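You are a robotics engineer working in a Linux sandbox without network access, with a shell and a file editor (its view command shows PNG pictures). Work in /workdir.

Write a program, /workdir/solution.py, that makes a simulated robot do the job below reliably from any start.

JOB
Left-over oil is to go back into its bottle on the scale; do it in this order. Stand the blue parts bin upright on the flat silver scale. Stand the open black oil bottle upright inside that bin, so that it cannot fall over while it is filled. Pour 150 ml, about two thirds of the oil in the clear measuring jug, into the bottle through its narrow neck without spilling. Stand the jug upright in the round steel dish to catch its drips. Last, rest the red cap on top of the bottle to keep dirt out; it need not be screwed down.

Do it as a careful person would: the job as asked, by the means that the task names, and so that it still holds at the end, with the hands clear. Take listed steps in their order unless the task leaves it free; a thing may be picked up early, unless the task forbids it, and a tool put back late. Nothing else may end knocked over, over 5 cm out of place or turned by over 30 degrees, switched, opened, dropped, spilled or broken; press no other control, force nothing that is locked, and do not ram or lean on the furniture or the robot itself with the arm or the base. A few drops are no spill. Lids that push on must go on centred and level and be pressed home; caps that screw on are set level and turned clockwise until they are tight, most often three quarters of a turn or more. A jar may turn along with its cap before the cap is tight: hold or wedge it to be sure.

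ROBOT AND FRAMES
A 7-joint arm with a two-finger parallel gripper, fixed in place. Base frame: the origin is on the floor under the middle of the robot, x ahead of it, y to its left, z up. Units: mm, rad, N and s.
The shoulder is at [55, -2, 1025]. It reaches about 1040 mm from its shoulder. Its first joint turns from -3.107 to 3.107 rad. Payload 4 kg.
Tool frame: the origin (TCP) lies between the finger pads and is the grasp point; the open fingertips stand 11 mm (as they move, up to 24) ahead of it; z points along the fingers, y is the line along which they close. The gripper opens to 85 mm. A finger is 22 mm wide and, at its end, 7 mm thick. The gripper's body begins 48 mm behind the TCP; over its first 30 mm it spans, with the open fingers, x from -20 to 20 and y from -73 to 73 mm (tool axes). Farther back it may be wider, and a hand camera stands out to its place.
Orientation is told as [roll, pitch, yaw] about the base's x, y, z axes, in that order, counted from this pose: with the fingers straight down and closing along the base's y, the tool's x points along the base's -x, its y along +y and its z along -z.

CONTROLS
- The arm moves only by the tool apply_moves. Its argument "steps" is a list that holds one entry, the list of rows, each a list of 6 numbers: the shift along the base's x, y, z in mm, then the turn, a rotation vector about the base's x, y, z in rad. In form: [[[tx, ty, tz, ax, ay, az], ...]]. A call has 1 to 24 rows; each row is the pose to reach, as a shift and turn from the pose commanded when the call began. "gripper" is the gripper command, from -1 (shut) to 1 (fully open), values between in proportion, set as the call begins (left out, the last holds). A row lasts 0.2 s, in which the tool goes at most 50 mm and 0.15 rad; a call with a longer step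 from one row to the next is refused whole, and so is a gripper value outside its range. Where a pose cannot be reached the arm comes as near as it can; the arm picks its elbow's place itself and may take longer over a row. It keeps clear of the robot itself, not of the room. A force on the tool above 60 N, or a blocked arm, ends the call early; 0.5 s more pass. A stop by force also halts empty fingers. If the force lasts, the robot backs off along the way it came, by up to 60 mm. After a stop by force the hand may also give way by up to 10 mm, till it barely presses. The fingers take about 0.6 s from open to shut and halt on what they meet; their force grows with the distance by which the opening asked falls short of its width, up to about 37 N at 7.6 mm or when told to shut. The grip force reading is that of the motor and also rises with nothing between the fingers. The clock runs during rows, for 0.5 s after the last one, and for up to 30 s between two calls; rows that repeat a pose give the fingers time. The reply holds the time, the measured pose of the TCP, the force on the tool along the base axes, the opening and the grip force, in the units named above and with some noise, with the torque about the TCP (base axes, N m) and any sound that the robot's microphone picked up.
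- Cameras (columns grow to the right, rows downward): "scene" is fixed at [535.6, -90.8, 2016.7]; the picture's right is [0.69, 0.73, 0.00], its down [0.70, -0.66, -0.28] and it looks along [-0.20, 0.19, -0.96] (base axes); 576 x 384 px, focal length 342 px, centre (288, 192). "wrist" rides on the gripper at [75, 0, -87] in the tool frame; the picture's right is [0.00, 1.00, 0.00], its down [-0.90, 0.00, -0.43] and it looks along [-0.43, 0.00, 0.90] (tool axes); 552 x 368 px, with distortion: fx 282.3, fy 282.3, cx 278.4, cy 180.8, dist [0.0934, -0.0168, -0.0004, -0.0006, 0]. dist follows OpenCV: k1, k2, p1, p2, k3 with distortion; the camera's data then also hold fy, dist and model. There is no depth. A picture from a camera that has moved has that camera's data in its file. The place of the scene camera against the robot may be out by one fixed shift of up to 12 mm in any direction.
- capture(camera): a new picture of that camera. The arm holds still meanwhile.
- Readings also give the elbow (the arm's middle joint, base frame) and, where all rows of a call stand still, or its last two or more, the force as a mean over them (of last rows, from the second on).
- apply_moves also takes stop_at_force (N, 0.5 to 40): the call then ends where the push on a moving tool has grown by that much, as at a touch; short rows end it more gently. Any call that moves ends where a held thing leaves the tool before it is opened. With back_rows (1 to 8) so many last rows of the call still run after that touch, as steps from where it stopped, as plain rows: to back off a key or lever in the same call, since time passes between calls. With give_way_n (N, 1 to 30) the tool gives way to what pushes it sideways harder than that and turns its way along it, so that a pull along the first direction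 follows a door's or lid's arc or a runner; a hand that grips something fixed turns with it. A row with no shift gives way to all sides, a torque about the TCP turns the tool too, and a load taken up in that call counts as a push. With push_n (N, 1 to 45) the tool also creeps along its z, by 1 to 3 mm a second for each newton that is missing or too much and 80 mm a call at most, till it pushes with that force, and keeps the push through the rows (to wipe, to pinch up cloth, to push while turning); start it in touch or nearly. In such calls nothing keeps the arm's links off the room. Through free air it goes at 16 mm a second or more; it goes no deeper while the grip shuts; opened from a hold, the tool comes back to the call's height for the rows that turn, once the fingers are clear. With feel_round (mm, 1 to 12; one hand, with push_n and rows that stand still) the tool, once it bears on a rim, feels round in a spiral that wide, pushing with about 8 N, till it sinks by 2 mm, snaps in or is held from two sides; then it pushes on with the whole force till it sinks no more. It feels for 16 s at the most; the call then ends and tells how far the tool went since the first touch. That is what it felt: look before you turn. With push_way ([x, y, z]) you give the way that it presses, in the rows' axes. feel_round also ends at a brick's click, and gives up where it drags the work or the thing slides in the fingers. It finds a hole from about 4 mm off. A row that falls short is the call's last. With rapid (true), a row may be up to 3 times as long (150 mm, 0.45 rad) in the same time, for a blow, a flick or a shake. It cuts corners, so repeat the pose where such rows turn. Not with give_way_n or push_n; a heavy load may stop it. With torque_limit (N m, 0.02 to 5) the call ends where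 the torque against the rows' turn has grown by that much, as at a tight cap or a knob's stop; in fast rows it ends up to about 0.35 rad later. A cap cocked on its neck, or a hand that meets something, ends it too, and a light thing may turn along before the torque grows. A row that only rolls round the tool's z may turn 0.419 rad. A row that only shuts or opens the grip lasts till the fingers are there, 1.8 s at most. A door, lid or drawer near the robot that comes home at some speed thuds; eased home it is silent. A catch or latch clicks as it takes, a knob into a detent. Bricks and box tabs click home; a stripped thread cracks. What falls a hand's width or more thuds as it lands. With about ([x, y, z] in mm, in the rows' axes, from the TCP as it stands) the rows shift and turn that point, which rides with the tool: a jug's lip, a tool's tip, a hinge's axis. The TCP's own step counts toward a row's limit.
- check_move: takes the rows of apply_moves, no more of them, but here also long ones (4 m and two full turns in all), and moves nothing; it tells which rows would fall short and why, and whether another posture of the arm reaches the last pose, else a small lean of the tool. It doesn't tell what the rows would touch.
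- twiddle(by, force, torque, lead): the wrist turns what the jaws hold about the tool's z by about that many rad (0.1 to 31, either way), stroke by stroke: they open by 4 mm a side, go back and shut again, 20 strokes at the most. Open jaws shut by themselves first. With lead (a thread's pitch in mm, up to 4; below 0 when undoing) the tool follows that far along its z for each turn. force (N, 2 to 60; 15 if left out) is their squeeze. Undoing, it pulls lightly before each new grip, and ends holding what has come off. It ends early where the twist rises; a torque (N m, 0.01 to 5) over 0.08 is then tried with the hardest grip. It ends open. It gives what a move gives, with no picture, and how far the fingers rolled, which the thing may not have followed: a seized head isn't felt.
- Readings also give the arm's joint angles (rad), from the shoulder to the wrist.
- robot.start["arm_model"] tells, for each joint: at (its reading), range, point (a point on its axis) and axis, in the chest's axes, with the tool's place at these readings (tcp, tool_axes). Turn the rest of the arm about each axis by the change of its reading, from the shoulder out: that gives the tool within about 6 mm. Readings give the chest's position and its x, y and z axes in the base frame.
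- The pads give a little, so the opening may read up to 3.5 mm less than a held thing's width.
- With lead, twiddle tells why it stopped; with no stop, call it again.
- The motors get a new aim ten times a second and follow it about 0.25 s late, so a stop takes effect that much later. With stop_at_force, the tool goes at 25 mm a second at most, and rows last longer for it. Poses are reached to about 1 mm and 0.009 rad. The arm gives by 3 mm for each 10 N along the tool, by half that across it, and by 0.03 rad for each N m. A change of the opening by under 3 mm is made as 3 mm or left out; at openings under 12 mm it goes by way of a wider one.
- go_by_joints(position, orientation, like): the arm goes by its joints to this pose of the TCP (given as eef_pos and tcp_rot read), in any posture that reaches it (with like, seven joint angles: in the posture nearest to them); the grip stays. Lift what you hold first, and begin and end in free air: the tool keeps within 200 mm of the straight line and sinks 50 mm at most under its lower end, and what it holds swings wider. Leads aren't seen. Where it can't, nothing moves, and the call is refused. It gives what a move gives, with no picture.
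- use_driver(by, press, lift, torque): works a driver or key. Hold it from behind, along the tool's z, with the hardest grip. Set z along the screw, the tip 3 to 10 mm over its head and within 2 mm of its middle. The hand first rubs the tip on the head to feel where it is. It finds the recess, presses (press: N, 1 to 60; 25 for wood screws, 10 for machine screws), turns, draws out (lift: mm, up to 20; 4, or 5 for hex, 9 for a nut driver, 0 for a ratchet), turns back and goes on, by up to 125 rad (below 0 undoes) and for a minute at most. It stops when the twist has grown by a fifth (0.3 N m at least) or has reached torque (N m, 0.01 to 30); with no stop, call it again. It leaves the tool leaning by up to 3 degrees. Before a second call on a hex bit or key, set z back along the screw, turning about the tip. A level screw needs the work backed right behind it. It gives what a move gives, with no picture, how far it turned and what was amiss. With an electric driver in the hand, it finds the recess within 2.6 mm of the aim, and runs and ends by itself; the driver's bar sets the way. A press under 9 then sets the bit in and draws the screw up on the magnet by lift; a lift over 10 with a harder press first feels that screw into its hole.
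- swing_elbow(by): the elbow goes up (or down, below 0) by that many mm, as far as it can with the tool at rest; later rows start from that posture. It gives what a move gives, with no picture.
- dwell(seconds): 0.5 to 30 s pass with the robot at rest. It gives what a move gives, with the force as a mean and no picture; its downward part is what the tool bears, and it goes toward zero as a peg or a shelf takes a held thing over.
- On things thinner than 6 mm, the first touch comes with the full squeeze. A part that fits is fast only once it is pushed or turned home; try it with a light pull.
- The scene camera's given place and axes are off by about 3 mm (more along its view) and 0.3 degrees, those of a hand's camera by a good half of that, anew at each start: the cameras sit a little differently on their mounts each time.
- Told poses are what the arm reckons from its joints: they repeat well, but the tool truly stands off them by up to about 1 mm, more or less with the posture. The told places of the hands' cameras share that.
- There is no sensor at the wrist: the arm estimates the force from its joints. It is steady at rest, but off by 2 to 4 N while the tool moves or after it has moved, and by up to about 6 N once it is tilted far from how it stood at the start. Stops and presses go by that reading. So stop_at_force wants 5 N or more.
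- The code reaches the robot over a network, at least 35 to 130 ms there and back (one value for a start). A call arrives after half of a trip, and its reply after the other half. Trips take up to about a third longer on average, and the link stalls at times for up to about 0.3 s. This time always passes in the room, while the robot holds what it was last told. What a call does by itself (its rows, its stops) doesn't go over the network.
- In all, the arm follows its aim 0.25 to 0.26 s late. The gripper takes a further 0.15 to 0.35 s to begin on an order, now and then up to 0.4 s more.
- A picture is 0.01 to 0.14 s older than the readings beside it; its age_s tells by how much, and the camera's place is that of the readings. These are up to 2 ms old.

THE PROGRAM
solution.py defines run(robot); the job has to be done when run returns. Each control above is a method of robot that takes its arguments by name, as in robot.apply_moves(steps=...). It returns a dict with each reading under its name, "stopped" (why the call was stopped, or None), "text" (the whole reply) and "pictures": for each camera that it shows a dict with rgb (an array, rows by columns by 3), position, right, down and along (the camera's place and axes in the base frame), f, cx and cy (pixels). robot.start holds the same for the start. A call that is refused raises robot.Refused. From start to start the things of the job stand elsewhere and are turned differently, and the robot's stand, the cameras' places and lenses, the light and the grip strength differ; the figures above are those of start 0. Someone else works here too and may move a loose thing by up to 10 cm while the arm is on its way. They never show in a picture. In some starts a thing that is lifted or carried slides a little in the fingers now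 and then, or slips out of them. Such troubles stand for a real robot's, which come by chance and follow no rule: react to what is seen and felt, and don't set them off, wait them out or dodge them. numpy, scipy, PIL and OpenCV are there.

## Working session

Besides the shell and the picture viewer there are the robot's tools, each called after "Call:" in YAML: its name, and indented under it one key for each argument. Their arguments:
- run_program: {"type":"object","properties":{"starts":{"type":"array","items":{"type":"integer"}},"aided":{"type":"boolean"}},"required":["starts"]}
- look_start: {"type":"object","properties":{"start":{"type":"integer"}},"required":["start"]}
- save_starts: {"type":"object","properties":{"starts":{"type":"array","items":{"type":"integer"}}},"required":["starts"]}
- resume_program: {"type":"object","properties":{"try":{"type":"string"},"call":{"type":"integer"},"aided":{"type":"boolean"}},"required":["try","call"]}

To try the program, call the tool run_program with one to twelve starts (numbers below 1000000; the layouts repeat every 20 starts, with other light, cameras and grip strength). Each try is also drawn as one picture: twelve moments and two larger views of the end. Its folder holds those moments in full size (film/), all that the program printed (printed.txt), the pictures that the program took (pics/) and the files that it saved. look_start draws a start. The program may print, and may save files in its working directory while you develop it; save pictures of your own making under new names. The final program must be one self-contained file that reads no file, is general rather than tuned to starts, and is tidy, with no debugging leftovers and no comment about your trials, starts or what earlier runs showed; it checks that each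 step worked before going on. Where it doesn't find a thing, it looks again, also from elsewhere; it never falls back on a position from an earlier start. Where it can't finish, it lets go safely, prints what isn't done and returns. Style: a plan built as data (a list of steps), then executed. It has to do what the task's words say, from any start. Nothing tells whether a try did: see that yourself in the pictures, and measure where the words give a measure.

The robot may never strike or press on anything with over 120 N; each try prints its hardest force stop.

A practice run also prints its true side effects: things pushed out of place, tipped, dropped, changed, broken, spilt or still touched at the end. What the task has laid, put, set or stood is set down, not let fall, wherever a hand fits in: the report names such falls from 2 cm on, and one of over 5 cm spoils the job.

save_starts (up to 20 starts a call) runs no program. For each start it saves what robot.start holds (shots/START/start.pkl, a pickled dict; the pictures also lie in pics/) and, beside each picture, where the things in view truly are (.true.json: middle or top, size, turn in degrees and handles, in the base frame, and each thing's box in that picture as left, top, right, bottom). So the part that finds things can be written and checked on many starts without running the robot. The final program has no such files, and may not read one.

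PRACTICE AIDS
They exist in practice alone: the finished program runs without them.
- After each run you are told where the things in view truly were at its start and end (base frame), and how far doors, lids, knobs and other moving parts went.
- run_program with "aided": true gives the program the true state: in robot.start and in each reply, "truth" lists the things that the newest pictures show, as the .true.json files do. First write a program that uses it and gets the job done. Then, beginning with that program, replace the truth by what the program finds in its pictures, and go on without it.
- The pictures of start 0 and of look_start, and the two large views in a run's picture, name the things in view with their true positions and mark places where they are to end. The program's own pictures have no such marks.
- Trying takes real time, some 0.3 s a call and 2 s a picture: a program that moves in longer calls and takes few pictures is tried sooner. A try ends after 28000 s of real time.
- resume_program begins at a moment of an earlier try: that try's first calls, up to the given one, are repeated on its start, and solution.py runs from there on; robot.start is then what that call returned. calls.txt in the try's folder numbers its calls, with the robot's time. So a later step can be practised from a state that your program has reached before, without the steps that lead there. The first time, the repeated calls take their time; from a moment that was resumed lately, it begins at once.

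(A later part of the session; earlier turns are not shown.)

```bash
cd /workdir/src; cat d_job.py
```

```text
# ---------------------------------------------------------------- the job

@dataclass
class Option:
    """One way to make a move: its cost so far, the tool's route, and what it stands for."""
    cost: float
    route: list
    choice: object = None


def drawn_back(T, distance):
    return T @ pose(-Z * distance)


def level_distance(A, B):
    return np.linalg.norm(A[:2, 3] - B[:2, 3])


class Job:
    def __init__(self, robot):
        self.arm = Arm(robot)
        self.things = {}                     # name: pose, as it last stood
        self.homes = {}                      # name: pose, as it last stood free on the bench
        self.held = self.grip = None         # the thing in the hand, and the tool's pose in its frame
        self.slid = 0.0                      # how far that thing has slid since it was taken
        self.way_out = []                    # leads the empty hand away from the thing it is at
        self.vain = []                       # places from which the wrist camera has just looked in vain
        self.doubts = {}                     # name: pose at which a glance did not show that thing plainly
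        self.weights = {}                    # name: what the scale showed once that thing was on it
        self.readings, self.tare = [], None  # of the scale under its present load; its load before any oil came
        self.poured, self.stock = 0.0, None  # oil that has reached the scale, and all that the jug held
        self.unweighed = None, 0             # (tilt if it was finished, oil due) of a portion not yet weighed

    # ---- choosing moves

    def others(self, *but):
        things = {name: T for name, T in self.things.items() if name not in (*but, self.held)}
        return dict(things, robot=pose(self.arm.model.shoulder))

    def carried(self):
        return self.arm.pose @ inverse(self.grip)

    @staticmethod
    def load(name, grip):
        """The hand with a thing in it, as balls in the tool frame."""
        return np.vstack([hand_balls(HANDLING[name].thickness[1]), moved_balls(inverse(grip), skin(name))])

    def cheapest(self, options, what, any_posture=False, least=40.0):
        """The cheapest option in reach, and the posture to begin it in."""
        options = sorted((o for o in options if o.cost < 100), key=lambda o: o.cost)
        best = posture = None
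        for first in range(0, len(options), 64):
            batch = options[first:first + 64]
            if batch[0].cost + 1 > least:
                break
            strain, postures = self.arm.model.rate([o.route for o in batch], self.arm.joints, any_posture)
            costs = strain + [o.cost for o in batch]
            if costs.min() < least:
                best, least, posture = batch[costs.argmin()], costs.min(), postures[costs.argmin()]
        if best is None:
            raise NoWay(f"found no way to {what}")
        return best, posture

    def choose(self, options, what):
        """The best option. An empty hand also goes to where its route begins, in the posture that suits it."""
        if self.held:
            return self.cheapest(options, what)[0]
        self.back_out()
        for _ in range(6):
            best, posture = self.cheapest(options, what, any_posture=True)
            if self.arm.jump(best.route[0], posture):
                return best
        raise NoWay(f"the arm found no way to {what}")

    def back_out(self):
        """Draws the empty hand back from the thing it is at, and raises it into free air."""
        way, self.way_out = self.way_out, []
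        self.arm.move(*way, speed=90)
        here = self.arm.pose
        if here[2, 3] > FREE_AIR - 10:
            return
        model, options = self.arm.model, []
        for inward in (-80, 0, 80, 160):
            for lean in (0, 0.3, 0.6):
                raised = at_height(model.leaned_out(here, lean), FREE_AIR)
                route = [here, shifted(raised, -inward * model.outward(here))]
                crowded = crowding(between(*route, [0.3, 1]), hand_balls(self.arm.width), self.others())
                options.append(Option(abs(inward) / 80 + 2 * lean + min(crowded, 25), route))
        self.arm.move(self.cheapest(options, "raise the hand")[0].route[1])

    # ---- looking

    def scene_picture(self):
        return Picture(self.arm.capture("scene"), arm_blocks(self.arm.model, self.arm.joints))

    def wrist_picture(self):
        hiding = finger_blocks(self.arm.pose, self.arm.width)
        if self.held:
            hiding.append(placed(self.carried(), skin(self.held)[:, :3]))
        return Picture(self.arm.capture("wrist"), hiding)

    def viewpoints(self, point, heights):
        """Tool poses from which the wrist camera has a clear view of a point, each with its cost."""
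        if self.held:
            free_side = np.sign(self.grip[1, 2])
            aims = [(free_side * aside, down) for aside in (0.15, 0.4, 0.65) for down in (-0.35, -0.15, 0.05, 0.25)]
            holds = [(turn(Z, yaw) @ turn(Y, pitch) @ self.grip[:3, :3], abs(pitch))
                     for yaw in all_round(24) for pitch in (-0.6, -0.3, 0, 0.3, 0.6)]
        else:
            aims = [(0, -0.1)]
            holds = [(tool_axes(heading, lean), 0) for heading in all_round(12) for lean in (0.35, 0.6, 0.85)]
        for (axes, cost), aim, height in itertools.product(holds, aims, heights):
            ray = axes @ unit(np.append(aim, 1) @ CAMERA_AXES)
            if -ray[2] > 0.62:
                distance = (point[2] - BENCH - height) / ray[2]
                T = pose(point - distance * ray - axes @ CAMERA_AT, axes)
                blocking = dict(self.others(), **({self.held: T @ inverse(self.grip)} if self.held else {}))
                if gap(point - np.outer(np.arange(60, distance - 40, 20), ray), blocking).min() > 18:
                    yield T, cost + distance / 40 + 15 * (1 + ray[2]) - 8

    def view(self, point, what, heights=(390, 440), dislike=lambda T: 0):
        """Brings the wrist camera to where it sees a point; gives the way back."""
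        here, options = self.arm.pose, []
        balls = self.load(self.held, self.grip) if self.held else hand_balls(85)
        for T, cost in self.viewpoints(point, heights):
            if placed(T, balls[:, :3])[:, 2].min() < BENCH + 50:
                continue
            cost += dislike(T) + sum(max(0, 10 - np.linalg.norm(placed(T, CAMERA_AT) - eye) / 15) for eye in self.vain)
            if self.held:
                over = at_height(T, max(T[2, 3], here[2, 3]))
                options.append(Option(cost + apart(here, T)[1], [here, at_height(here, over[2, 3]), over, T]))
            else:
                options.append(Option(cost, [self.arm.model.perch(T), T]))
        options = sorted(options, key=lambda o: o.cost)[:900]
        for option in options:
            option.cost += crowding(option.route[bool(self.held):], balls, self.others())
        route = self.choose(options, f"look at {what}").route
        if not self.held and self.arm.width < 80:
            self.arm.grip(85)
        self.arm.move(*route[1:])
        return route[-2::-1]

    def note_look(self, useful):
        self.vain = [] if useful else [*self.vain[-2:], placed(self.arm.pose, CAMERA_AT)]
        return useful

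    def levels(self, name):
        """The heights at which a thing may stand, the one it is thought to be at first."""
        levels = [self.things[name][2, 3]] if name in self.things and not fallen(self.things[name]) else []
        levels.append(BENCH)
        if name in HANDLING and HANDLING[name].target in self.things:
            levels.append((self.things[HANDLING[name].target] @ HANDLING[name].rests[0][0])[2, 3])
        return [z for i, z in enumerate(levels) if all(abs(z - other) > 6 for other in levels[:i])]

    def survey(self, _=None):
        """Learns where all the things stand."""
        picture, centre = self.scene_picture(), np.append(self.arm.model.shoulder[:2], BENCH)
        for name in LOOKS:
            for fit in sightings(picture, name, centre, 950, 7)[:1]:
                if fit.match > LOOKS[name].sure:
                    self.things[name] = fit.pose
        for name in LOOKS:
            if name not in self.things:
                self.inspect(name)
        self.homes = dict(self.things)

    def knows_all(self, _):
        return set(self.things) == set(LOOKS)

    def shows_elsewhere(self, picture, name):
        """Whether a picture shows a thing well away from its place, which is then corrected."""
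        T = self.things[name]
        best = best_fit(picture, name, T)
        if level_distance(best.pose, T) < 25 or best.match < LOOKS[name].sure:
            return False
        if best.match < locate(picture, name, T, 20).match + 0.1:
            return False
        self.things[name] = best.pose
        return True

    def keep_track(self):
        """Follows the things that stand free on the bench with the scene camera; gives those that were moved."""
        picture = self.scene_picture()
        stacked = [name for name in HANDLING if name != self.held and self.covers(name)]
        hidden = {self.held, *stacked}.union(*(BENEATH[name] for name in stacked))
        return [name for name in LOOKS if name not in hidden and self.shows_elsewhere(picture, name)]

    def check_unmoved(self, name):
        if name in self.keep_track():
            raise Trouble(f"the {name} is no longer where it was")

    def covers(self, name):
        """Whether a thing stands on or in its target, be it only in part."""
        target = HANDLING[name].target
        outline = placed(at_height(self.things[name], self.things[target][2, 3]), skin(name)[:, :3])
        return gap(outline, {target: self.things[target]}).min() < 2

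    def likely_places(self, name):
        """Where a thing was last, then wherever else the cameras show it as the hand roams over the bench."""
        levels = self.levels(name)
        if name in self.things:
            yield from [self.things[name]] * 3
        middle = np.mean([T[:2, 3] for T in self.things.values()] or [(500, 0)], 0)
        for swing, reach in ((0, 450), (0.7, 450), (-0.7, 450), (0, 700), (0.6, 700), (-0.6, 700)):
            lookout = turn(Z, math.atan2(middle[1], middle[0]) + swing) @ (reach, 0, BENCH)
            try:
                self.view(lookout, "the bench", (480,))
            except NoWay:
                continue
            scene, wrist = self.scene_picture(), self.wrist_picture()
            for level in levels:
                yield from glimpse(wrist, name, np.append(lookout[:2], level), 450)
                yield from glimpse(scene, name, np.append(self.arm.model.shoulder[:2], level), 950)

    def look_down(self, name, near, dislike=lambda T: 0):
        """The pose of a thing at or near a given one, as seen from above; None if it is not there."""
        self.things[name] = near
        try:
            self.view(top_of(name, near), f"the {name}", dislike=dislike)
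        except NoWay:
            return None
        fit = best_stance(self.wrist_picture(), name, near, self.levels(name))
        if not self.note_look(fit.match > LOOKS[name].sure):
            return None
        return fit.pose if level_distance(near, fit.pose) < 40 else self.look_down(name, fit.pose, dislike)

    def inspect(self, name):
        """Finds a thing's pose with the wrist camera."""
        last = dict(self.things)
        for near in self.likely_places(name):
            found = self.look_down(name, near)
            self.things = dict(last)
            if found is not None:
                self.things[name] = found
                return
        raise Trouble(f"did not find the {name}")

    def pinpoint(self, name):
        """Finds a thing's pose from two sides, so that the camera's slight offset on its mount drops out."""
        self.inspect(name)
        first, side = self.things[name], self.arm.pose[:3, 1]
        looks = (self.look_down(name, first, lambda T: 10 * max(0, 0.4 + T[:3, 1] @ side)) for _ in range(3))
        second = next((T for T in looks if T is not None), first)
        if level_distance(first, second) > 15:
            raise Trouble(f"the {name} did not stay in its place")
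        a, b, u, v = (complex(*p[:2]) for p in (first[:3, 3], second[:3, 3], side, self.arm.pose[:3, 1]))
        middle = (a * v - b * u) / (v - u) if abs(v - u) > 1 else (a + b) / 2
        self.things[name] = pose((middle.real, middle.imag, first[2, 3]), first[:3, :3])

    def check_place(self, name):
        """Makes sure at a glance that a thing is still in its place. A doubt that proved idle is not raised again."""
        picture, T = self.wrist_picture(), self.things[name]
        if self.shows_elsewhere(picture, name):
            raise Trouble(f"the {name} has been moved")
        there = locate(picture, name, T, 12)
        if there.match < 0.6 * LOOKS[name].sure or level_distance(there.pose, T) > 15:
            doubted, self.doubts[name] = self.doubts.get(name), T
            if doubted is None or level_distance(doubted, T) > 6:
                raise Trouble(f"the {name} does not seem to be where it was")

    # ---- picking and placing

    def carry(self, name, grip, start, goal, rim):
        """The best way to bring a held thing from the tool pose `start` over a rim of some height to a goal."""
        if not workable(goal @ grip):
            return Option(math.inf, [], goal)
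        balls, here, ways = self.load(name, grip), start @ inverse(grip), []
        lowest = max(here[2, 3], rim + HOVER)
        for height in sorted({lowest, max(lowest, BENCH + 190), max(lowest, BENCH + 285)}):
            route = [self.arm.model.drawn_in(at_height(here, height) @ grip, 718), at_height(goal, height) @ grip,
                     at_height(goal, rim + HOVER) @ grip]
            crowded = crowding(route, balls, self.others(name))
            cost = crowded + (height - lowest) / 100 + 0.3 * apart(here, goal)[1]
            ways.append(Option(cost, [start, *route, goal @ grip], goal))
            if not crowded:
                break
        best = min(ways, key=lambda o: o.cost)
        best.cost += crowding(best.route[-2:], balls, self.others(name, *BENEATH[name]))
        return best

    def carries(self, name, grip, start):
        """Ways to carry a held thing to its place."""
        how, options = HANDLING[name], []
        target = self.things[how.target]
        for rest, cost in how.rests:
            way = self.carry(name, grip, start, target @ rest, top_of(how.target, target)[2])
            options.append(Option(way.cost + cost, way.route, rest))
        return options

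    def returns(self, name, grip, start):
        """Ways to carry a held thing back to where it stood on the bench, as near upright as the grip allows."""
        home, upright = self.homes[name], (start @ inverse(grip))[2, 2]
        ways = [self.carry(name, grip, start, home @ stance, BENCH + 20) for stance in HANDLING[name].stances]
        return [Option(way.cost + 20 * (upright - way.choice[2, 2]) + self.hard_to_right(name, way.choice),
                       way.route, way.choice) for way in ways if way.route]

    def hard_to_right(self, name, T):
        """Cost of reaching a thing on its side from the end that is to be its top."""
        if abs(T[2, 2]) > 0.5:
            return 0
        tool = pose(T[:3, 3], tool_axes(math.atan2(-T[1, 2], -T[0, 2]), 0.95))
        crowded = crowding([drawn_back(tool, 190), tool], hand_balls(HANDLING[name].opening), self.others(name))
        return min(crowded, 10) + 6 * max(0, T[:3, 2] @ self.arm.model.outward(tool))

    def pours(self, name, grip, start):
        """Ways to carry the jug from the tool pose `start` to the bottle and tilt it there."""
        mouth, balls, options = placed(self.things["bottle"], MOUTH), self.load(name, grip), []
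        for yaw in all_round(24):
            poses = [pouring_pose(mouth, yaw, tilt) @ grip for tilt in np.radians([0, 20, 40, 55, 70, 84])]
            route = [start, at_height(start, max(start[2, 3], poses[0][2, 3])), poses[0],
                     jug_over(mouth, yaw, HOVER) @ grip, *poses]
            cost = crowding(route[1:], balls, self.others(name, "bottle")) + apart(start, poses[0])[1]
            options.append(Option(cost, route, yaw))
        return options

    def approach(self, name, onward):
        """Brings the open fingers round a thing, in a grip that suits the moves that `onward` offers."""
        how, start, options = HANDLING[name], self.things[name], []
        for grip, cost in how.grips:
            T = start @ grip
            hover = drawn_back(T, how.standoffs[0])
            route = [self.arm.model.perch(hover), hover, T]
            cost += crowding(route, hand_balls(how.opening), self.others(name))
            cost += crowding(route[:2], hand_balls(how.opening), {name: start})
            if cost < 100 and workable(T):
                options += [Option(cost + o.cost, route + o.route, grip)
                            for o in onward(name, how.loaded(grip), shifted(T, Z * LIFT))]
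        grip = self.choose(options, f"take the {name}").choice
        self.arm.grip(how.opening)
        for standoff in how.standoffs:
            self.arm.move(drawn_back(start @ grip, standoff))
            self.way_out = [drawn_back(start @ grip, how.standoffs[0])]
            self.check_place(name)
        self.arm.move(drawn_back(start @ grip, 45), speed=90)
        self.arm.move(start @ grip, speed=25, stop_at_force=12.0)
        return grip

    def pick(self, name, onward):
        how = HANDLING[name]
        self.pinpoint(name)
        if fallen(self.things[name]) and onward != self.returns:
            raise Trouble(f"the {name} has fallen over")
        if not self.covers(name) and not fallen(self.things[name]):
            self.homes[name] = at_height(righted(self.things[name]), BENCH)
        grip = self.approach(name, onward)
        self.arm.grip(how.squeeze)
        self.held, self.grip, self.slid, self.way_out = name, how.loaded(grip), 0.0, []
        self.check_grip()
        self.arm.move(shifted(self.arm.pose, Z * LIFT), speed=40)
        self.check_grip()

    def holding(self):
        least, most = HANDLING[self.held].thickness
        return least < self.arm.width < most

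    def check_grip(self):
        if not self.holding():
            raise Trouble(f"the fingers do not hold the {self.held}")

    def lower(self, goal, above=HOVER):
        """Lowers the held thing from some height over a pose till it touches; gives how much too high it then is."""
        self.arm.move(shifted(goal @ self.grip, Z * above), speed=25, stop_at_force=12.0)
        touched = self.arm.touch_down(above + 10)
        self.check_grip()
        if not touched:
            raise Trouble(f"the {self.held} met nothing beneath it")
        return self.carried()[2, 3] - goal[2, 3]

    def seat(self, goal):
        """Feels for the place at which a snug thing slips over the rim beneath it, lifting it between the tries."""
        first = height = self.lower(goal)
        for shift in HONEYCOMB[1:]:
            if height < max(12, first - 8):
                return
            self.arm.move(shifted(self.arm.pose, Z * 6), speed=40)
            height = self.lower(shifted(goal, shift), first + 5)
        raise Trouble(f"the {self.held} did not go home")

    def put(self, name):
        """Carries the held thing to its place, lowers it till it stands, and lets go."""
        how = HANDLING[name]
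        self.check_unmoved(how.target)
        best = self.choose(self.carries(name, self.grip, self.arm.pose), f"carry the {name}")
        self.arm.move(*best.route[1:-1], speed=130)
        self.check_grip()
        self.check_unmoved(how.target)
        goal = self.things[how.target] @ best.choice
        (self.seat if how.snug else self.lower)(goal)
        self.release(at_height(self.carried(), goal[2, 3]))

    def release(self, where):
        self.things[self.held] = where if fallen(where) else righted(where)
        self.arm.grip(HANDLING[self.held].opening)
        self.held, self.way_out = None, [drawn_back(self.arm.pose, 70)]

    def let_go(self, _=None):
        """Sets a held thing back on the bench, notes where one has slipped out, and takes the hand clear."""
        name = self.held
        if name and self.holding():
            self.arm.move(shifted(self.arm.pose, Z * 15), speed=40)
            best = self.choose(self.returns(name, self.grip, self.arm.pose), f"put the {name} back")
            self.arm.move(*best.route[1:-1], speed=130)
            self.lower(best.choice)
        if name:
            self.release(at_height(self.carried(), BENCH))
        self.back_out()

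    def is_clear(self, _):
        return not self.held and self.arm.pose[2, 3] > FREE_AIR - 10

    def transfer(self, name):
        """Brings a thing to its place. One that lies badly on its target, or has fallen over, is first set aside."""
        target = HANDLING[name].target
        if self.held == name:
            way = self.view(top_of(target, self.things[target]), f"the {target}")
            self.check_place(target)
            self.arm.move(*way)
        else:
            for _ in range(4):
                if self.covers(name) or fallen(self.things[name]):
                    self.pick(name, self.returns)
                    self.let_go()
            self.keep_track()
            self.pinpoint(target)
            self.pick(name, self.carries)
        self.put(name)

    def in_place(self, name):
        """Whether a thing stands upright where it belongs."""
        how = HANDLING[name]
        self.inspect(name)
        T, target = self.things[name], self.things[how.target]
        return T[2, 2] > UPRIGHT and any(level_distance(T, goal) < how.leeway and abs(T[2, 3] - goal[2, 3]) < 6
                                         for goal in (target @ rest for rest, _ in how.rests))

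    def on_scale(self, name):
        """Whether a thing is in its place and the scale shows its weight."""
        if not self.in_place(name):
            return False
        self.weights[name] = self.weigh()
        self.readings = [self.weights[name]]
        return self.weights[name] > self.weights.get(HANDLING[name].target, 0) + 50

    # ---- pouring

    def weigh(self):
        """Reads the scale, from further places where the display is not plain."""
        for _ in range(4):
            way = self.view(placed(self.things["scale"], DISPLAY), "the display", range(220, 470, 40))
            grams = grams_shown(self.wrist_picture(), self.things["scale"])
            self.note_look(grams is not None)
            self.arm.move(*way)
            if grams is not None:
                return grams
        raise Trouble("could not read the scale")

    def tap_bottle(self, yaw):
        """Touches the mouth lightly with the jug's foot. That tells how far the jug has slid, and wakes the scale."""
        mouth = placed(self.things["bottle"], MOUTH)
        self.arm.move(jug_over(mouth, yaw, HOVER) @ self.grip, speed=90)
        slid = self.lower(jug_over(mouth, yaw, 0))
        self.grip, self.slid = pose(Z * slid) @ self.grip, self.slid + slid
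        self.arm.move(jug_over(mouth, yaw, HOVER) @ self.grip, speed=90)

    def tilt_jug(self, yaw, tilts, drift, new_drift):
        """Takes the jug through tilts, one a row, and makes up for how far its lip has drifted."""
        mouth, drifts = placed(self.things["bottle"], MOUTH), np.linspace(drift, new_drift, len(tilts) + 1)[1:]
        self.arm.follow([pouring_pose(mouth, yaw, t) @ pose(-by) @ self.grip for t, by in zip(tilts, drifts)])

    def bring_jug(self):
        """Holds the jug ready by the mouth and gives the way it faces. An awkward posture calls for a new grip."""
        bearable = 10 if self.held else 40
        if not self.held:
            self.keep_track()
            self.pinpoint("bottle")
            self.pinpoint("dish")
            self.pick("jug", self.pours)
        best, _ = self.cheapest(self.pours("jug", self.grip, self.arm.pose), "pour", least=bearable)
        self.arm.move(*best.route[1:3], speed=130)
        self.tap_bottle(best.choice)
        return best.choice

    def pour_portion(self, yaw):
        """Tilts the jug further than before: briskly till the oil nears the lip, then slowly and with an eye on it."""
        dry, tilt, due = next_portion(self.stock, self.poured)
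        lip, slow = LipWatch(self.arm, self.grip), np.append(ramp(dry, tilt, 0.04), [tilt] * 15)
        self.arm.move(pouring_pose(placed(self.things["bottle"], MOUTH), yaw, 0) @ self.grip, speed=90)
        self.unweighed = None, 0
        try:
            self.tilt_jug(yaw, ramp(0, dry, 0.28), lip.drift, lip.drift)
            for tilts in np.array_split(slow, len(slow) // 5):
                self.tilt_jug(yaw, tilts, *lip.look())
            self.unweighed = tilt, due
        finally:
            self.tilt_jug(yaw, ramp(math.acos(min(1, self.carried()[2, 2])), 0, 0.3), lip.drift, lip.drift)
        self.tap_bottle(yaw)

    def weigh_oil(self):
        """Takes one more reading. Two that agree settle the weight; else the middle one of three counts."""
        self.readings.append(self.weigh())
        if len(self.readings) < (2 if np.ptp(self.readings) <= SCATTER else 3):
            return
        grams, self.readings = np.median(self.readings), []
        self.tare = self.tare or grams
        (tilt, due), poured = self.unweighed, grams - self.tare
        if not 0.3 * due - 8 < poured - self.poured < OIL_TO_POUR + 50:
            raise Trouble("the scale does not show the oil that was poured")
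        self.poured, self.unweighed = poured, None
        if tilt:
            self.stock = poured + np.interp(tilt, TILTS, OIL_HELD)

    def pour(self, name):
        """Pours in portions and weighs before and after each. A jug that has slid far is set down and taken anew."""
        while not self.poured_enough(name):
            if self.stock and self.stock - self.poured < OIL_MARGIN:
                raise Trouble("the jug is empty")
            yaw = self.bring_jug()
            if self.slid < SLIDE_LIMIT and not self.unweighed:
                self.pour_portion(yaw)
            if self.unweighed:
                self.weigh_oil()
            if self.slid >= SLIDE_LIMIT:
                self.let_go()

    def poured_enough(self, _):
        return self.poured >= OIL_TO_POUR - OIL_MARGIN


# ---------------------------------------------------------------- the plan

class Step(NamedTuple):
    words: str
    thing: str
    do: Callable
    worked: Callable


PLAN = [
    Step("find the things", None, Job.survey, Job.knows_all),
    Step("stand the bin on the scale", "bin", Job.transfer, Job.on_scale),
    Step("stand the bottle in the bin", "bottle", Job.transfer, Job.on_scale),
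    Step("pour 150 ml of oil into the bottle", "jug", Job.pour, Job.poured_enough),
    Step("stand the jug in the dish", "jug", Job.transfer, Job.in_place),
    Step("rest the cap on the bottle", "cap", Job.transfer, Job.in_place),
]
WITHDRAW = Step("let go and take the hand clear", None, Job.let_go, Job.is_clear)
ATTEMPTS = 10


def carry_out(job, step, mishaps):
    """Tries a step till its check passes; tells whether it did."""
    for attempt in range(ATTEMPTS):
        try:
            if attempt:
                job.let_go()
            step.do(job, step.thing)
            if step.worked(job, step.thing):
                return True
            print(f"Could not yet {step.words}: its check failed.")
        except mishaps as mishap:
            print(f"Could not yet {step.words}: {mishap}.")
    return False


def run(robot):
    job, left = Job(robot), list(PLAN)
    mishaps = (Trouble, robot.Refused)
    while left and carry_out(job, left[0], mishaps):
        left.pop(0)
    carry_out(job, WITHDRAW, mishaps)
    print(f"Poured {job.poured / OIL_DENSITY:.0f} ml by the scale.")
    print("Not done: " + "; ".join(step.words for step in left) + "." if left else "All steps are done.")
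```

```bash
cd /workdir/src; cat a_core.py
```

```text
"""Puts left-over oil back into its bottle on the scale. Units: mm, rad, g, s; base frame unless told otherwise."""
import itertools
import math
from dataclasses import dataclass
from typing import Callable, NamedTuple

import cv2
import numpy as np
from scipy import ndimage
from scipy.spatial.transform import Rotation

X, Y, Z = np.eye(3)
TOOL_DOWN = np.diag([-1.0, 1.0, -1.0])
CAMERA_AT = np.array([75.0, 0.0, -87.0])
CAMERA_AXES = np.array([[0.0, 1.0, 0.0], [-0.902, 0.0, -0.432], [-0.432, 0.0, 0.902]])   # right, down, along
MAST = np.array([-60.0, 170.0])
BENCH = 860.0
FREE_AIR = BENCH + 335


class Trouble(Exception):
    """Something did not go as planned."""


class NoWay(Trouble):
    """No move was found that is both clear and in reach."""


# ---------------------------------------------------------------- poses

def unit(v):
    return np.asarray(v, float) / np.linalg.norm(v, axis=-1, keepdims=True)


def turn(axis, angle):
    return Rotation.from_rotvec(np.asarray(axis, float) * angle).as_matrix()


def pose(at=(0, 0, 0), axes=np.eye(3)):
    T = np.eye(4)
    T[:3, :3], T[:3, 3] = axes, at
    return T


def standing(x, y, z, yaw=0.0):
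    return pose((x, y, z), turn(Z, yaw))


def shifted(T, by):
    return pose(T[:3, 3] + by, T[:3, :3])


def at_height(T, z):
    return shifted(T, Z * (z - T[2, 3]))


def turned_about(point, axes):
    return pose(point - axes @ point, axes)


def placed(T, points):
    return np.asarray(points, float) @ T[:3, :3].T + T[:3, 3]


def inverse(T):
    return pose(-T[:3, :3].T @ T[:3, 3], T[:3, :3].T)


def yaw_of(T):
    return math.atan2(T[1, 0], T[0, 0])


def righted(T):
    return standing(*T[:3, 3], yaw_of(T))


def fallen(T):
    return T[2, 2] < 0.5


def all_round(count):
    return np.arange(count) * 2 * math.pi / count


def difference(A, B):
    """Shift and rotation vector that lead from pose A to pose B."""
    return B[:3, 3] - A[:3, 3], Rotation.from_matrix(B[:3, :3] @ A[:3, :3].T).as_rotvec()


def apart(A, B):
    """Distance and angle between two poses."""
    return np.linalg.norm(difference(A, B), axis=1)


def between(A, B, shares):
    """Poses at the given shares of the straight way from A to B."""
    shift, spin = difference(A, B)
    poses = np.tile(A, (len(shares), 1, 1))
    poses[:, :3, 3] += np.outer(shares, shift)
    poses[:, :3, :3] = Rotation.from_rotvec(np.outer(shares, spin)).as_matrix() @ A[:3, :3]
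    return poses


def resample(route, step, step_angle):
    """Poses along a route, no more than the given steps apart."""
    poses = [route[0]]
    for A, B in zip(route, route[1:]):
        count = max(1, math.ceil(max(apart(A, B) / (step, step_angle))))
        poses.extend(between(A, B, np.arange(1, count + 1) / count))
    return np.array(poses)


def tool_axes(heading, lean=0.0):
    """Fingers down, the camera on the side `heading`, the fingers leaning towards that side by `lean`."""
    return turn(Z, heading + math.pi) @ turn(Y, lean) @ TOOL_DOWN


# ---------------------------------------------------------------- the arm

class Kinematics:
    """The arm's geometry, used to choose grips and postures that keep a whole move in reach."""

    def __init__(self, start):
        model = start["arm_model"]
        origin, axes = np.array(start["chest position"]), np.array(start["chest axes"]).T
        self.zero = np.array(model["at"])
        self.low, self.high = np.array(model["range"]).T
        self.points = np.array(model["point"]) @ axes.T + origin
        self.axes = unit(np.array(model["axis"]) @ axes.T)
        self.tool = pose(axes @ model["tcp"] + origin,
                         Rotation.from_matrix(axes @ np.array(model["tool_axes"]).T).as_matrix())
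        self.skew = [np.cross(np.eye(3), a) for a in self.axes]
        self.shoulder = np.append(self.points[0, :2], self.points[1, 2])
        self.hand = np.linalg.norm(self.tool[:3, 3] - self.points[5])
        self.refused = []     # postures to which the robot found no way from where it is

    def forward(self, q):
        """Tool place, tool axes, joint places and joint axes for many postures at once."""
        R, t = np.tile(np.eye(3), (len(q), 1, 1)), np.zeros((len(q), 3))
        points, axes = [], []
        for j, K in enumerate(self.skew):
            points.append(R @ self.points[j] + t)
            axes.append(R @ self.axes[j])
            angle = (q[:, j] - self.zero[j])[:, None, None]
            R = R @ (np.eye(3) + np.sin(angle) * K + (1 - np.cos(angle)) * (K @ K))
            t = points[-1] - R @ self.points[j]
        return R @ self.tool[:3, 3] + t, R @ self.tool[:3, :3], np.stack(points, 1), np.stack(axes, 1)

    def track(self, q, goals, rounds):
        """Least joint motion towards the goals, as the arm itself moves; gives postures and their cost."""
        for left in range(rounds, -1, -1):
            at, R, points, axes = self.forward(q)
            error = np.hstack([(goals[:, :3, 3] - at) / 300,
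                               Rotation.from_matrix(goals[:, :3, :3] @ R.transpose(0, 2, 1)).as_rotvec()])
            J = np.concatenate([np.cross(axes, at[:, None] - points) / 300, axes], 2)
            mobility = J.transpose(0, 2, 1) @ J
            if left:
                step = (J @ np.linalg.solve(mobility + 1e-3 * np.eye(6), error[..., None]))[..., 0]
                step /= np.maximum(1, np.abs(step).max(1, keepdims=True) / 0.4)
                q = np.clip(q + step, self.low, self.high)
        singular = np.maximum(0, 1 - np.sqrt(np.abs(np.linalg.eigvalsh(mobility)[:, 0])) / 0.16)
        miss = np.maximum(0, np.linalg.norm(error, axis=1) - 0.004)
        return q, self.strain(q, points, at) + 12 * singular ** 2 + 1000 * miss

    def strain(self, q, points, at):
        """Cost of coming near joint limits, the upper arm, the things on the bench, or the mast."""
        margin = np.minimum(q - self.low, self.high - q)
        cost = 6 * (np.maximum(0, np.array([.4, .4, .4, .35, .4, .3, .4]) - margin) ** 2).sum(1) / 0.16
        upper_arm = np.linspace(points[:, 1], points[:, 3], 3)
        cost += 6 * (np.maximum(0, 290 - np.linalg.norm(upper_arm - at, axis=2).min(0)) / 50) ** 2
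        cost += 3 * (np.maximum(0, BENCH + 400 - points[:, 3, 2]) / 100) ** 2
        return cost + self.near_mast(points, at) + 0.05 * q[:, 2] ** 2

    @staticmethod
    def near_mast(points, at):
        corners = [points[:, 1], points[:, 3], points[:, 5], at]
        links = np.vstack([np.linspace(a, b, 5)[1:] for a, b in zip(corners, corners[1:])])
        return 6 * (np.maximum(0, 165 - np.linalg.norm(links[1:, :, :2] - MAST, axis=2).min(0)) / 45) ** 2

    def wrist(self, T):
        """The wrist's centre as seen from the shoulder."""
        return T[:3, 3] - self.hand * T[:3, 2] - self.shoulder

    def outward(self, T):
        return unit(self.wrist(T) * (1, 1, 0))

    def leaned_out(self, T, angle):
        """Pose T, turned about the TCP so that the fingers point further away from the robot."""
        return pose(T[:3, 3], turn(np.cross(self.outward(T), Z), angle) @ T[:3, :3])

    def seeds(self, T):
        side = math.atan2(*self.wrist(T)[1::-1])
        return [[side + 0.7 * swing, 0.45, swing, 1.4, 0.0, 1.2, roll]
                for swing in (-1.3, -0.65, 0.0, 0.65, 1.3) for roll in (-1.6, 1.6)]

    def drawn_in(self, T, reach):
        """Pose T, shifted on its level towards the robot till the wrist is within `reach` of the shoulder."""
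        wrist = self.wrist(T)
        out, most = np.linalg.norm(wrist[:2]), math.sqrt(max(reach ** 2 - wrist[2] ** 2, 150 ** 2))
        return shifted(T, -wrist * (1, 1, 0) * max(0, 1 - most / out))

    def perch(self, T):
        """A pose like T in free air over the things, well within reach and not pointing back at the robot."""
        T = self.leaned_out(T, max(0, -T[:3, 2] @ self.outward(T)))
        return self.drawn_in(at_height(T, max(T[2, 3], FREE_AIR)), 690)

    def swing(self, joints, q):
        """Cost of going by the joints to each posture: for the way's length, its dip, and passing the mast."""
        way = joints + np.linspace(0, 1, 11)[1:-1, None, None] * (q - joints)
        at, R, points, _ = self.forward(way.reshape(-1, 7))
        lowest = np.min([at, at + R @ CAMERA_AT - 20, points[:, 5] - 40], 0)[:, 2].reshape(9, -1).min(0)
        cost = 0.3 * np.abs(q - joints).max(1) + np.clip((FREE_AIR - 30 - lowest) / 8, 0, 4)
        cost += np.minimum(self.near_mast(points, at).reshape(9, -1).max(0), 15)
        return cost + sum(20 * (np.abs(q - posture).max(1) < 0.8) for posture in self.refused)

    def rate(self, routes, joints, any_posture):
        """Cost of each route and the posture to begin it in: the present one, unless any will do."""
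        paths = [resample(route, 50, 0.15) for route in routes]
        owners = [(i, seed) for i, path in enumerate(paths) for seed in [joints] + self.seeds(path[0]) * any_posture]
        which, q = np.array([i for i, _ in owners]), np.array([seed for _, seed in owners], float)
        first, worst = self.track(q, np.array([path[0] for path in paths])[which], 25)
        worst *= any_posture
        q, total, longest = first, np.zeros(len(q)), max(map(len, paths))
        for k in range(1, longest):
            moved, cost = self.track(q, np.array([path[min(k, len(path) - 1)] for path in paths])[which], 3)
            cost += 10 * np.maximum(0, np.abs(moved - q).max(1) - 0.35)
            q, worst, total = moved, np.maximum(worst, cost), total + cost
        cost = worst + 0.2 * total / longest + any_posture * self.swing(joints, first)
        best = [min(np.flatnonzero(which == i), key=cost.__getitem__) for i in range(len(routes))]
        return cost[best], first[best]


class Arm:
    """The robot's controls in terms of tool poses."""

    def __init__(self, robot):
        self.robot = robot
        self.model = Kinematics(robot.start)
        self.note(robot.start)

    def note(self, reply):
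        self.pose = pose(reply["eef_pos"], Rotation.from_euler("xyz", reply["tcp_rot"]).as_matrix() @ TOOL_DOWN)
        self.joints, self.width = np.array(reply["joint angles"]), reply["width"]
        return reply

    def play(self, poses, **options):
        """Runs through poses, one a row; gives the reason if the arm stopped early."""
        for part in np.array_split(np.array(poses), math.ceil(len(poses) / 24)):
            rows = [np.concatenate(difference(self.pose, T)).tolist() for T in part]
            reply = self.note(self.robot.apply_moves(steps=[rows], **options))
            if reply["stopped"]:
                return reply["stopped"]
            if max(apart(self.pose, part[-1]) / (8, 0.06)) > 1:
                raise Trouble("the arm fell short of a pose")
        return None

    def follow(self, poses, **options):
        stopped = self.play(poses, **options)
        if stopped:
            raise Trouble(f"the arm stopped: {stopped}")

    def move(self, *route, speed=160.0, rate=0.5, **options):
        """Moves along a route (mm/s, rad/s), easing in and out of each leg."""
        for goal in resample([self.pose, *route], 4.5 * speed, 4.5 * rate)[1:]:
            if max(apart(self.pose, goal) / (0.5, 0.004)) > 1:
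                count = min(24, math.ceil(max(apart(self.pose, goal) / (speed, rate)) / 0.2 + 1))
                share = np.arange(1, count + 1) / count
                self.follow(between(self.pose, goal, share - 0.05 * np.sin(2 * math.pi * share)), **options)

    def jump(self, T, posture):
        """Goes by the joints to a pose in free air, in the given posture; tells whether there was a way."""
        angles = Rotation.from_matrix(T[:3, :3] @ TOOL_DOWN).as_euler("xyz")
        try:
            reply = self.robot.go_by_joints(position=T[:3, 3].tolist(), orientation=angles.tolist(),
                                            like=posture.tolist())
        except self.robot.Refused:
            self.model.refused.append(posture)
            return False
        self.model.refused.clear()
        if self.note(reply)["stopped"]:
            raise Trouble(f"the arm stopped: {reply['stopped']}")
        return True

    def grip(self, width):
        self.note(self.robot.apply_moves(steps=[[[0.0] * 6] * 5], gripper=float(np.clip(width / 42.5 - 1, -1, 1))))

    def touch_down(self, depth):
        """Sinks slowly by at most `depth` and tells whether something was met."""
        count = min(24, math.ceil(depth / 2.4))
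        way = between(self.pose, shifted(self.pose, -Z * depth), np.arange(1, count + 1) / count)
        return bool(self.play(way, stop_at_force=6.0))

    def capture(self, camera):
        return self.robot.capture(camera=camera)["pictures"][camera]
```

```bash
cd /workdir/src; cat b_things.py c_hand.py
```

```text
# ---------------------------------------------------------------- the things

# A thing's frame lies in the middle of its foot. The scale's display faces -y, and so does the bin's low front;
# the bottle's long side runs along x; the jug's handle points along +x.
DISPLAY = np.array([1.0, -86.0, 18.0])
MOUTH = np.array([0.0, 0.0, 223.0])
LIP = np.array([-72.0, 0.0, 145.0])
BAR = np.array([93.5, 0.0, 66.0])

# The ways in which the cap may lie after a fall, as moves from where it would stand.
ON_SIDE = pose((0, 11, 20.3), turn(X, math.pi / 2))
UPSIDE_DOWN = pose((0, 0, 22), turn(X, math.pi))

# Upright blocks with rounded corners: middle along x, foot, top, half length, half width, corner radius.
SOLIDS = {
    "bin": [(0, 0, 125, 75, 118, 5)],
    "scale": [(0, 0, 21, 85, 110, 12)],
    "bottle": [(0, 0, 185, 59, 29, 18), (0, 185, 223, 20, 20, 20)],
    "jug": [(0, 0, 145, 60, 60, 60), (14, 30, 145, 87, 12, 5)],
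    "dish": [(0, 0, 42, 75, 75, 75)],
    "cap": [(0, 0, 22, 20, 20, 20)],
    "robot": [(0, -300, 130, 70, 70, 70)],
}


def rounded(half_x, half_y, radius, z, count, x=0.0):
    """Evenly spaced points, anticlockwise, on a level rectangle with rounded corners."""
    angle = (np.arange(65) + 0.5) * math.pi / 32
    c, s = np.cos(angle), np.sin(angle)
    line = np.stack([x + np.sign(c) * (half_x - radius) + radius * c,
                     np.sign(s) * (half_y - radius) + radius * s, np.full(65, float(z))], 1)
    return spaced(line, count)


def steps_along(line):
    return np.linalg.norm(np.diff(line, axis=0), axis=1)


def spaced(line, count, steps=None):
    """Evenly spaced points along a polyline, whose steps may be measured in another way."""
    run = np.append(0, np.cumsum(steps_along(line) if steps is None else steps))
    return np.stack([np.interp((np.arange(count) + 0.5) * run[-1] / count, run, c) for c in line.T], 1)


def top_of(name, T):
    return placed(T, Z * SOLIDS[name][-1][2])


def skin(name):
    """Points on a thing's sides, as balls of no radius."""
    points = np.vstack([rounded(half_x, half_y, radius, z, max(8, (half_x + half_y) // 6), x)
                        for x, foot, top, half_x, half_y, radius in SOLIDS[name] for z in np.linspace(foot, top, 4)])
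    return np.pad(points, ((0, 0), (0, 1)))


def hand_balls(opening):
    """Balls (x, y, z, radius) in the tool frame that enclose the hand and its camera."""
    fingers = [(0, side * y, z, radius) for side in (-1, 1)
               for y, z, radius in ((opening / 2 + 4, 8, 13), (opening / 2 + 14, -26, 20), (42, -65, 30))]
    return np.array(fingers + [(0, 0, -z, 46) for z in range(100, 320, 50)] + [(75, 0, -108, 36)], float)


def moved_balls(T, balls):
    return np.hstack([placed(T, balls[:, :3]), balls[:, 3:]])


def gap(points, things):
    """Distance of each point from the nearest of the things, which are given as name: pose."""
    least = np.full(points.shape[:-1], 1e3)
    for name, T in things.items():
        local = placed(inverse(T), points)
        for x, foot, top, half_x, half_y, radius in SOLIDS[name]:
            out = np.abs(local[..., :2] - (x, 0)) - (half_x - radius, half_y - radius)
            level = np.linalg.norm(np.maximum(out, 0), axis=-1) - radius
            upright = np.maximum(foot - local[..., 2], local[..., 2] - top)
            least = np.minimum(least, np.hypot(np.maximum(level, 0), np.maximum(upright, 0)))
    return least


def crowding(route, balls, things):
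    """Cost of how near balls that ride with the tool come to the things along a route."""
    poses = resample(route, 25, 0.12)
    points = np.einsum("pij,bj->pbi", poses[:, :3, :3], balls[:, :3]) + poses[:, None, :3, 3]
    room = (gap(points, things) - balls[:, 3]).min()
    return 12 * (max(0, 30 - room) / 30) ** 2 + 100 * (room < 3)


@dataclass(frozen=True)
class Handling:
    """How a thing is taken and where it is to go."""
    grips: list           # (tool pose in the thing's frame, cost)
    standoffs: tuple      # distances from the grip at which the hand pauses to look
    opening: float        # of the fingers on their way in and out
    squeeze: float        # opening asked while it is held
    thickness: tuple      # least and most opening that a good hold reads
    target: str           # the thing it is to stand on or in
    rests: list           # (its pose in the target's frame, cost)
    leeway: float         # how far it may stand from that place
    sag: float = 0.0      # how far it tips forward in the fingers once it is lifted
    snug: bool = False    # whether it goes home only where it is centred exactly
    stances: tuple = (pose(),)    # how it may be laid back on the bench, as moves from where it stood

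    def loaded(self, grip):
        """The tool's pose in the thing's frame once the fingers bear its weight."""
        return turned_about(grip[:3, 3], turn(Y, self.sag)) @ grip


def grip_on(point, heading, lean, ahead=9):
    """The tool pose that has a point between the pads, near their ends."""
    axes = tool_axes(heading, lean)
    return pose(point - ahead * axes[:, 2], axes)


def workable(T):
    """Whether the tool points down enough, with its fingers side by side, to take or leave a thing on a surface."""
    return T[2, 2] < -0.32 and abs(T[2, 1]) < 0.35


HANDLING = {
    "bin": Handling(
        grips=[(pose((73 * wall, 10, 96), tool_axes(way * math.pi / 2, lean)), 2 * abs(lean))
               for wall in (1, -1) for way in (1, -1) for lean in (0, 0.35, -0.35)],
        standoffs=(120,), opening=40, squeeze=0, thickness=(1.2, 7), target="scale",
        rests=[(standing(x, 30, 18, way * math.pi / 2), abs(x) / 4) for way in (1, -1) for x in (0, -10, 10)],
        leeway=22),
    "bottle": Handling(
        grips=[(grip_on(Z * (212 + 5 * math.sin(lean)), heading, lean), 3 * lean + abs(math.sin(heading)))
               for heading in all_round(8) for lean in (0, 0.3, 0.6, 0.9)],
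        standoffs=(90,), opening=80, squeeze=0, thickness=(29, 43), target="bin",
        rests=[(standing(0, 0, 4, way * math.pi / 2), 0) for way in (1, -1)],
        leeway=40),
    "jug": Handling(
        grips=[(grip_on(BAR, side * math.pi / 2, lean), 8 * (lean - 1.05))
               for side in (1, -1) for lean in (1.05, 1.22)],
        standoffs=(190, 75), opening=26, squeeze=0, thickness=(6.5, 14), target="dish",
        rests=[(standing(0, 0, 14, yaw), 0) for yaw in all_round(18)],
        leeway=16, sag=0.04),
    "cap": Handling(
        grips=[(grip_on(11 * Z, heading, lean + quarters, ahead), 4 * abs(lean)) for heading in all_round(8)
               for lean, ahead in ((0, 15), (0.3, 16), (-0.3, 16), (0.95, 21)) for quarters in all_round(4)],
        standoffs=(190, 70), opening=72, squeeze=34, thickness=(35, 44), target="bottle",
        rests=[(standing(0, 0, 207.6, yaw), 0) for yaw in all_round(8)],
        leeway=7, snug=True,
        stances=tuple(standing(0, 0, 0, yaw) @ stance for yaw in all_round(8)
                      for stance in [pose(), UPSIDE_DOWN, *(ON_SIDE @ standing(0, 0, 0, a) for a in all_round(8))])),
}
BENEATH = {"bin": ("scale",), "bottle": ("bin", "scale"), "jug": ("dish",), "cap": ("bottle", "bin", "scale")}
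LIFT, HOVER = 40, 45
UPRIGHT = math.cos(math.radians(4.5))

# Where a snug thing is tried, nearest first: a honeycomb of shifts 1.4 mm apart.
HONEYCOMB = sorted((1.4 * np.array([a + b / 2, b * 0.866, 0]) for a in range(-3, 4) for b in range(-3, 4)),
                   key=np.linalg.norm)[:31]


# ---------------------------------------------------------------- pouring

OIL_DENSITY = 0.91
OIL_TO_POUR, OIL_MARGIN = 150 * OIL_DENSITY, 7
AFTERFLOW = 6.5     # oil that comes when a tilt is merely repeated
SCATTER = 2         # within which two readings of the scale agree
DRY_TILT, FIRST_TILT = math.radians(55), math.radians(69)
SLIDE_LIMIT = 20

# Oil (g) that the jug still holds when it is tilted by so many degrees.
TILTS, OIL_HELD = np.radians([56, 60, 64, 68, 72, 76, 80, 84, 88]), np.array([345, 268, 202, 147, 101, 63, 33, 14, 4])


def pouring_pose(mouth, yaw, tilt):
    """The jug tilted with its lip just over the mouth; nearer upright it is drawn up and back to stay clear."""
    away = max(0.0, 1 - tilt / DRY_TILT)
    axes = turn(Z, yaw) @ turn(Y, -tilt)
    lip = mouth + turn(Z, yaw) @ (3 + 43 * away, 0, 14 + 171 * away ** 1.3)
    return pose(lip - axes @ LIP, axes)


def jug_over(mouth, yaw, height):
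    """The jug upright, with its foot at some height over the mouth."""
    return standing(*(mouth + Z * height), yaw) @ pose(-25 * X)


def ramp(start, end, rate):
    """Tilts, one a row, that lead from one to another at a rate in rad/s."""
    return np.linspace(start, end, math.ceil(abs(end - start) / rate / 0.2) + 2)[1:]


def tilt_that_leaves(oil):
    return np.interp(oil, OIL_HELD[::-1], TILTS[::-1])


def next_portion(stock, poured):
    """A tilt at which no oil comes yet, the tilt to go on to, and the oil that this should pour.

    The first portion is a cautious one. It shows how much oil there is, so that the next can make up the rest."""
    lack = OIL_TO_POUR - poured
    if stock is None:
        return DRY_TILT, FIRST_TILT, lack - 0.6 * OIL_TO_POUR
    left = stock - poured
    return tilt_that_leaves(left) - 0.06, tilt_that_leaves(left - 1.09 * lack + AFTERFLOW), lack


# ---------------------------------------------------------------- watching the jug in the hand

# Oval sections of the jug's wall and of the upper part of its handle: middle (x, z), half width, half thickness.
WALL = np.array([(0, 40, 51.5, 51.5), (0, 135, 58.2, 58.2)])
HANDLE = np.array([(58, 131.9, 11.4, 5.4), (76, 133, 11.1, 5.6), (86, 131, 10.7, 5.7), (92.9, 125, 10.3, 5.4),
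                   (95.8, 116, 10, 5)])
KNUCKLE = np.array([80.0, 0.0, 133.0])


def tube_outlines(sections, eye):
    """The two outlines of a tube with oval sections, as seen from `eye`."""
    x, z, wide, thick = spaced(sections, 25).T
    middles = np.stack([x, 0 * x, z], 1)
    across = np.cross(unit(np.gradient(middles, axis=0)), Y)
    sight = (eye - middles) @ Y / wide + 1j * ((eye - middles) * across).sum(1) / thick
    grazed = [sight / abs(sight) * np.exp(1j * side * np.arccos(1 / abs(sight))) for side in (-1, 1)]
    return [middles + np.outer(wide * g.real, Y) + (thick * g.imag)[:, None] * across for g in grazed]


def held_contours(eye):
    """The outlines of the jug's handle, the near part of its rim and the outline of its wall, as seen from `eye`."""
    angle = np.linspace(-1.2, 1.2, 25)
    rim = np.stack([58.1 * np.cos(angle), 58.1 * np.sin(angle), np.full(25, 144.5)], 1)
    wall = max(tube_outlines(WALL, eye), key=lambda line: line[0, 0])
    return np.array([*tube_outlines(HANDLE, eye), rim, wall])


def streaks(picture):
    """How plainly, and which way, the picture is streaked at each pixel: as vectors of the doubled angle."""
    down, right = np.gradient(picture.channel("light", 0.9))
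    parts = np.dstack([right ** 2 - down ** 2, 2 * right * down, right ** 2 + down ** 2])
    parts = cv2.GaussianBlur(parts, (0, 0), 1.5)
    return parts[..., :2] / (parts[..., 2:] + 0.008 ** 2) * picture.open[..., None]


def nudges(amounts):
    """Small moves of the jug in its own frame. Each is given as a shift, and a turn about the top of the handle."""
    moves = np.tile(np.eye(4), (len(amounts), 1, 1))
    moves[:, :3, :3] = Rotation.from_rotvec(amounts[:, 3:]).as_matrix()
    moves[:, :3, 3] = amounts[:, :3] + KNUCKLE - moves[:, :3, :3] @ KNUCKLE
    return moves


def agreement(picture, field, poses):
    """For each pose of the jug, how well the streaks of the picture run along its contours."""
    contours = held_contours(placed(inverse(poses[len(poses) // 2]), picture.eye))
    pixels = picture.project(contours @ poses[:, None, :3, :3].swapaxes(2, 3) + poses[:, None, None, :3, 3])
    u, v = np.moveaxis(unit(np.gradient(pixels, axis=2)), -1, 0)
    shown = picture.sample(field, pixels.reshape(len(poses), -1, 2)).reshape(pixels.shape)
    return (shown[..., 0] * (v * v - u * u) - shown[..., 1] * 2 * u * v).mean((1, 2))


def lattice(steps, counts):
    return block(*(np.arange(-count, count + 1) * step for step, count in zip(steps, counts)))


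def held_fit(picture, T, spread):
    """The best fit of the jug in the hand, as a move from pose T; `spread` is how large each amount of it may be."""
    field, steps = streaks(picture), np.array([1, 1, 1, 0.025, 0.025, 0.025])

    def ranked(amounts):
        unlikely = 0.03 * ((amounts / np.add(spread, 1e-9)) ** 2).sum(1)
        return amounts[np.argsort(unlikely - agreement(picture, field, T @ nudges(amounts)))]

    found = ranked(lattice(steps, spread // steps))[:5]
    for share in (0.5, 0.5, 0.25):
        found = np.array([ranked(amounts + lattice(share * steps, np.sign(spread)))[0] for amounts in found])
    move = nudges(ranked(found)[:1])
    return Fit(agreement(picture, field, T @ move)[0], move[0])


class LipWatch:
    """Follows the lip of the held jug with the wrist camera, for the jug may slide or turn between the fingers."""

    def __init__(self, arm, grip):
        """The grip has just been checked by touch: what seems amiss along x and z is the camera's own offset."""
        self.arm, self.grip = arm, grip
        self.offset = self.drift = np.zeros(3)
        seen = self.shift_of(KNUCKLE, 0, (3, 5, 3, 0.055, 0, 0.055))
        if seen is not None:
            self.offset = seen * (1, 0, 1)

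    def shift_of(self, point, sunk, spread):
        """How far a point of the jug seems to be from its place, sought round a lower one; None if it is not plain."""
        picture = Picture(self.arm.capture("wrist"), finger_blocks(self.arm.pose, self.arm.width))
        fit = held_fit(picture, self.arm.pose @ inverse(self.grip) @ pose(self.offset - sunk * Z), spread)
        return placed(fit.pose, point) - point - sunk * Z if fit.match > 0.38 else None

    def look(self):
        """Gives the lip's drift as it was and as it is now. Its sideways part shows less well and counts for less."""
        before, seen = self.drift, self.shift_of(LIP, 6, (0, 5, 13, 0.055, 0, 0.055))
        self.drift = before if seen is None else seen * (0, 0.7, 1)
        return before, self.drift
```

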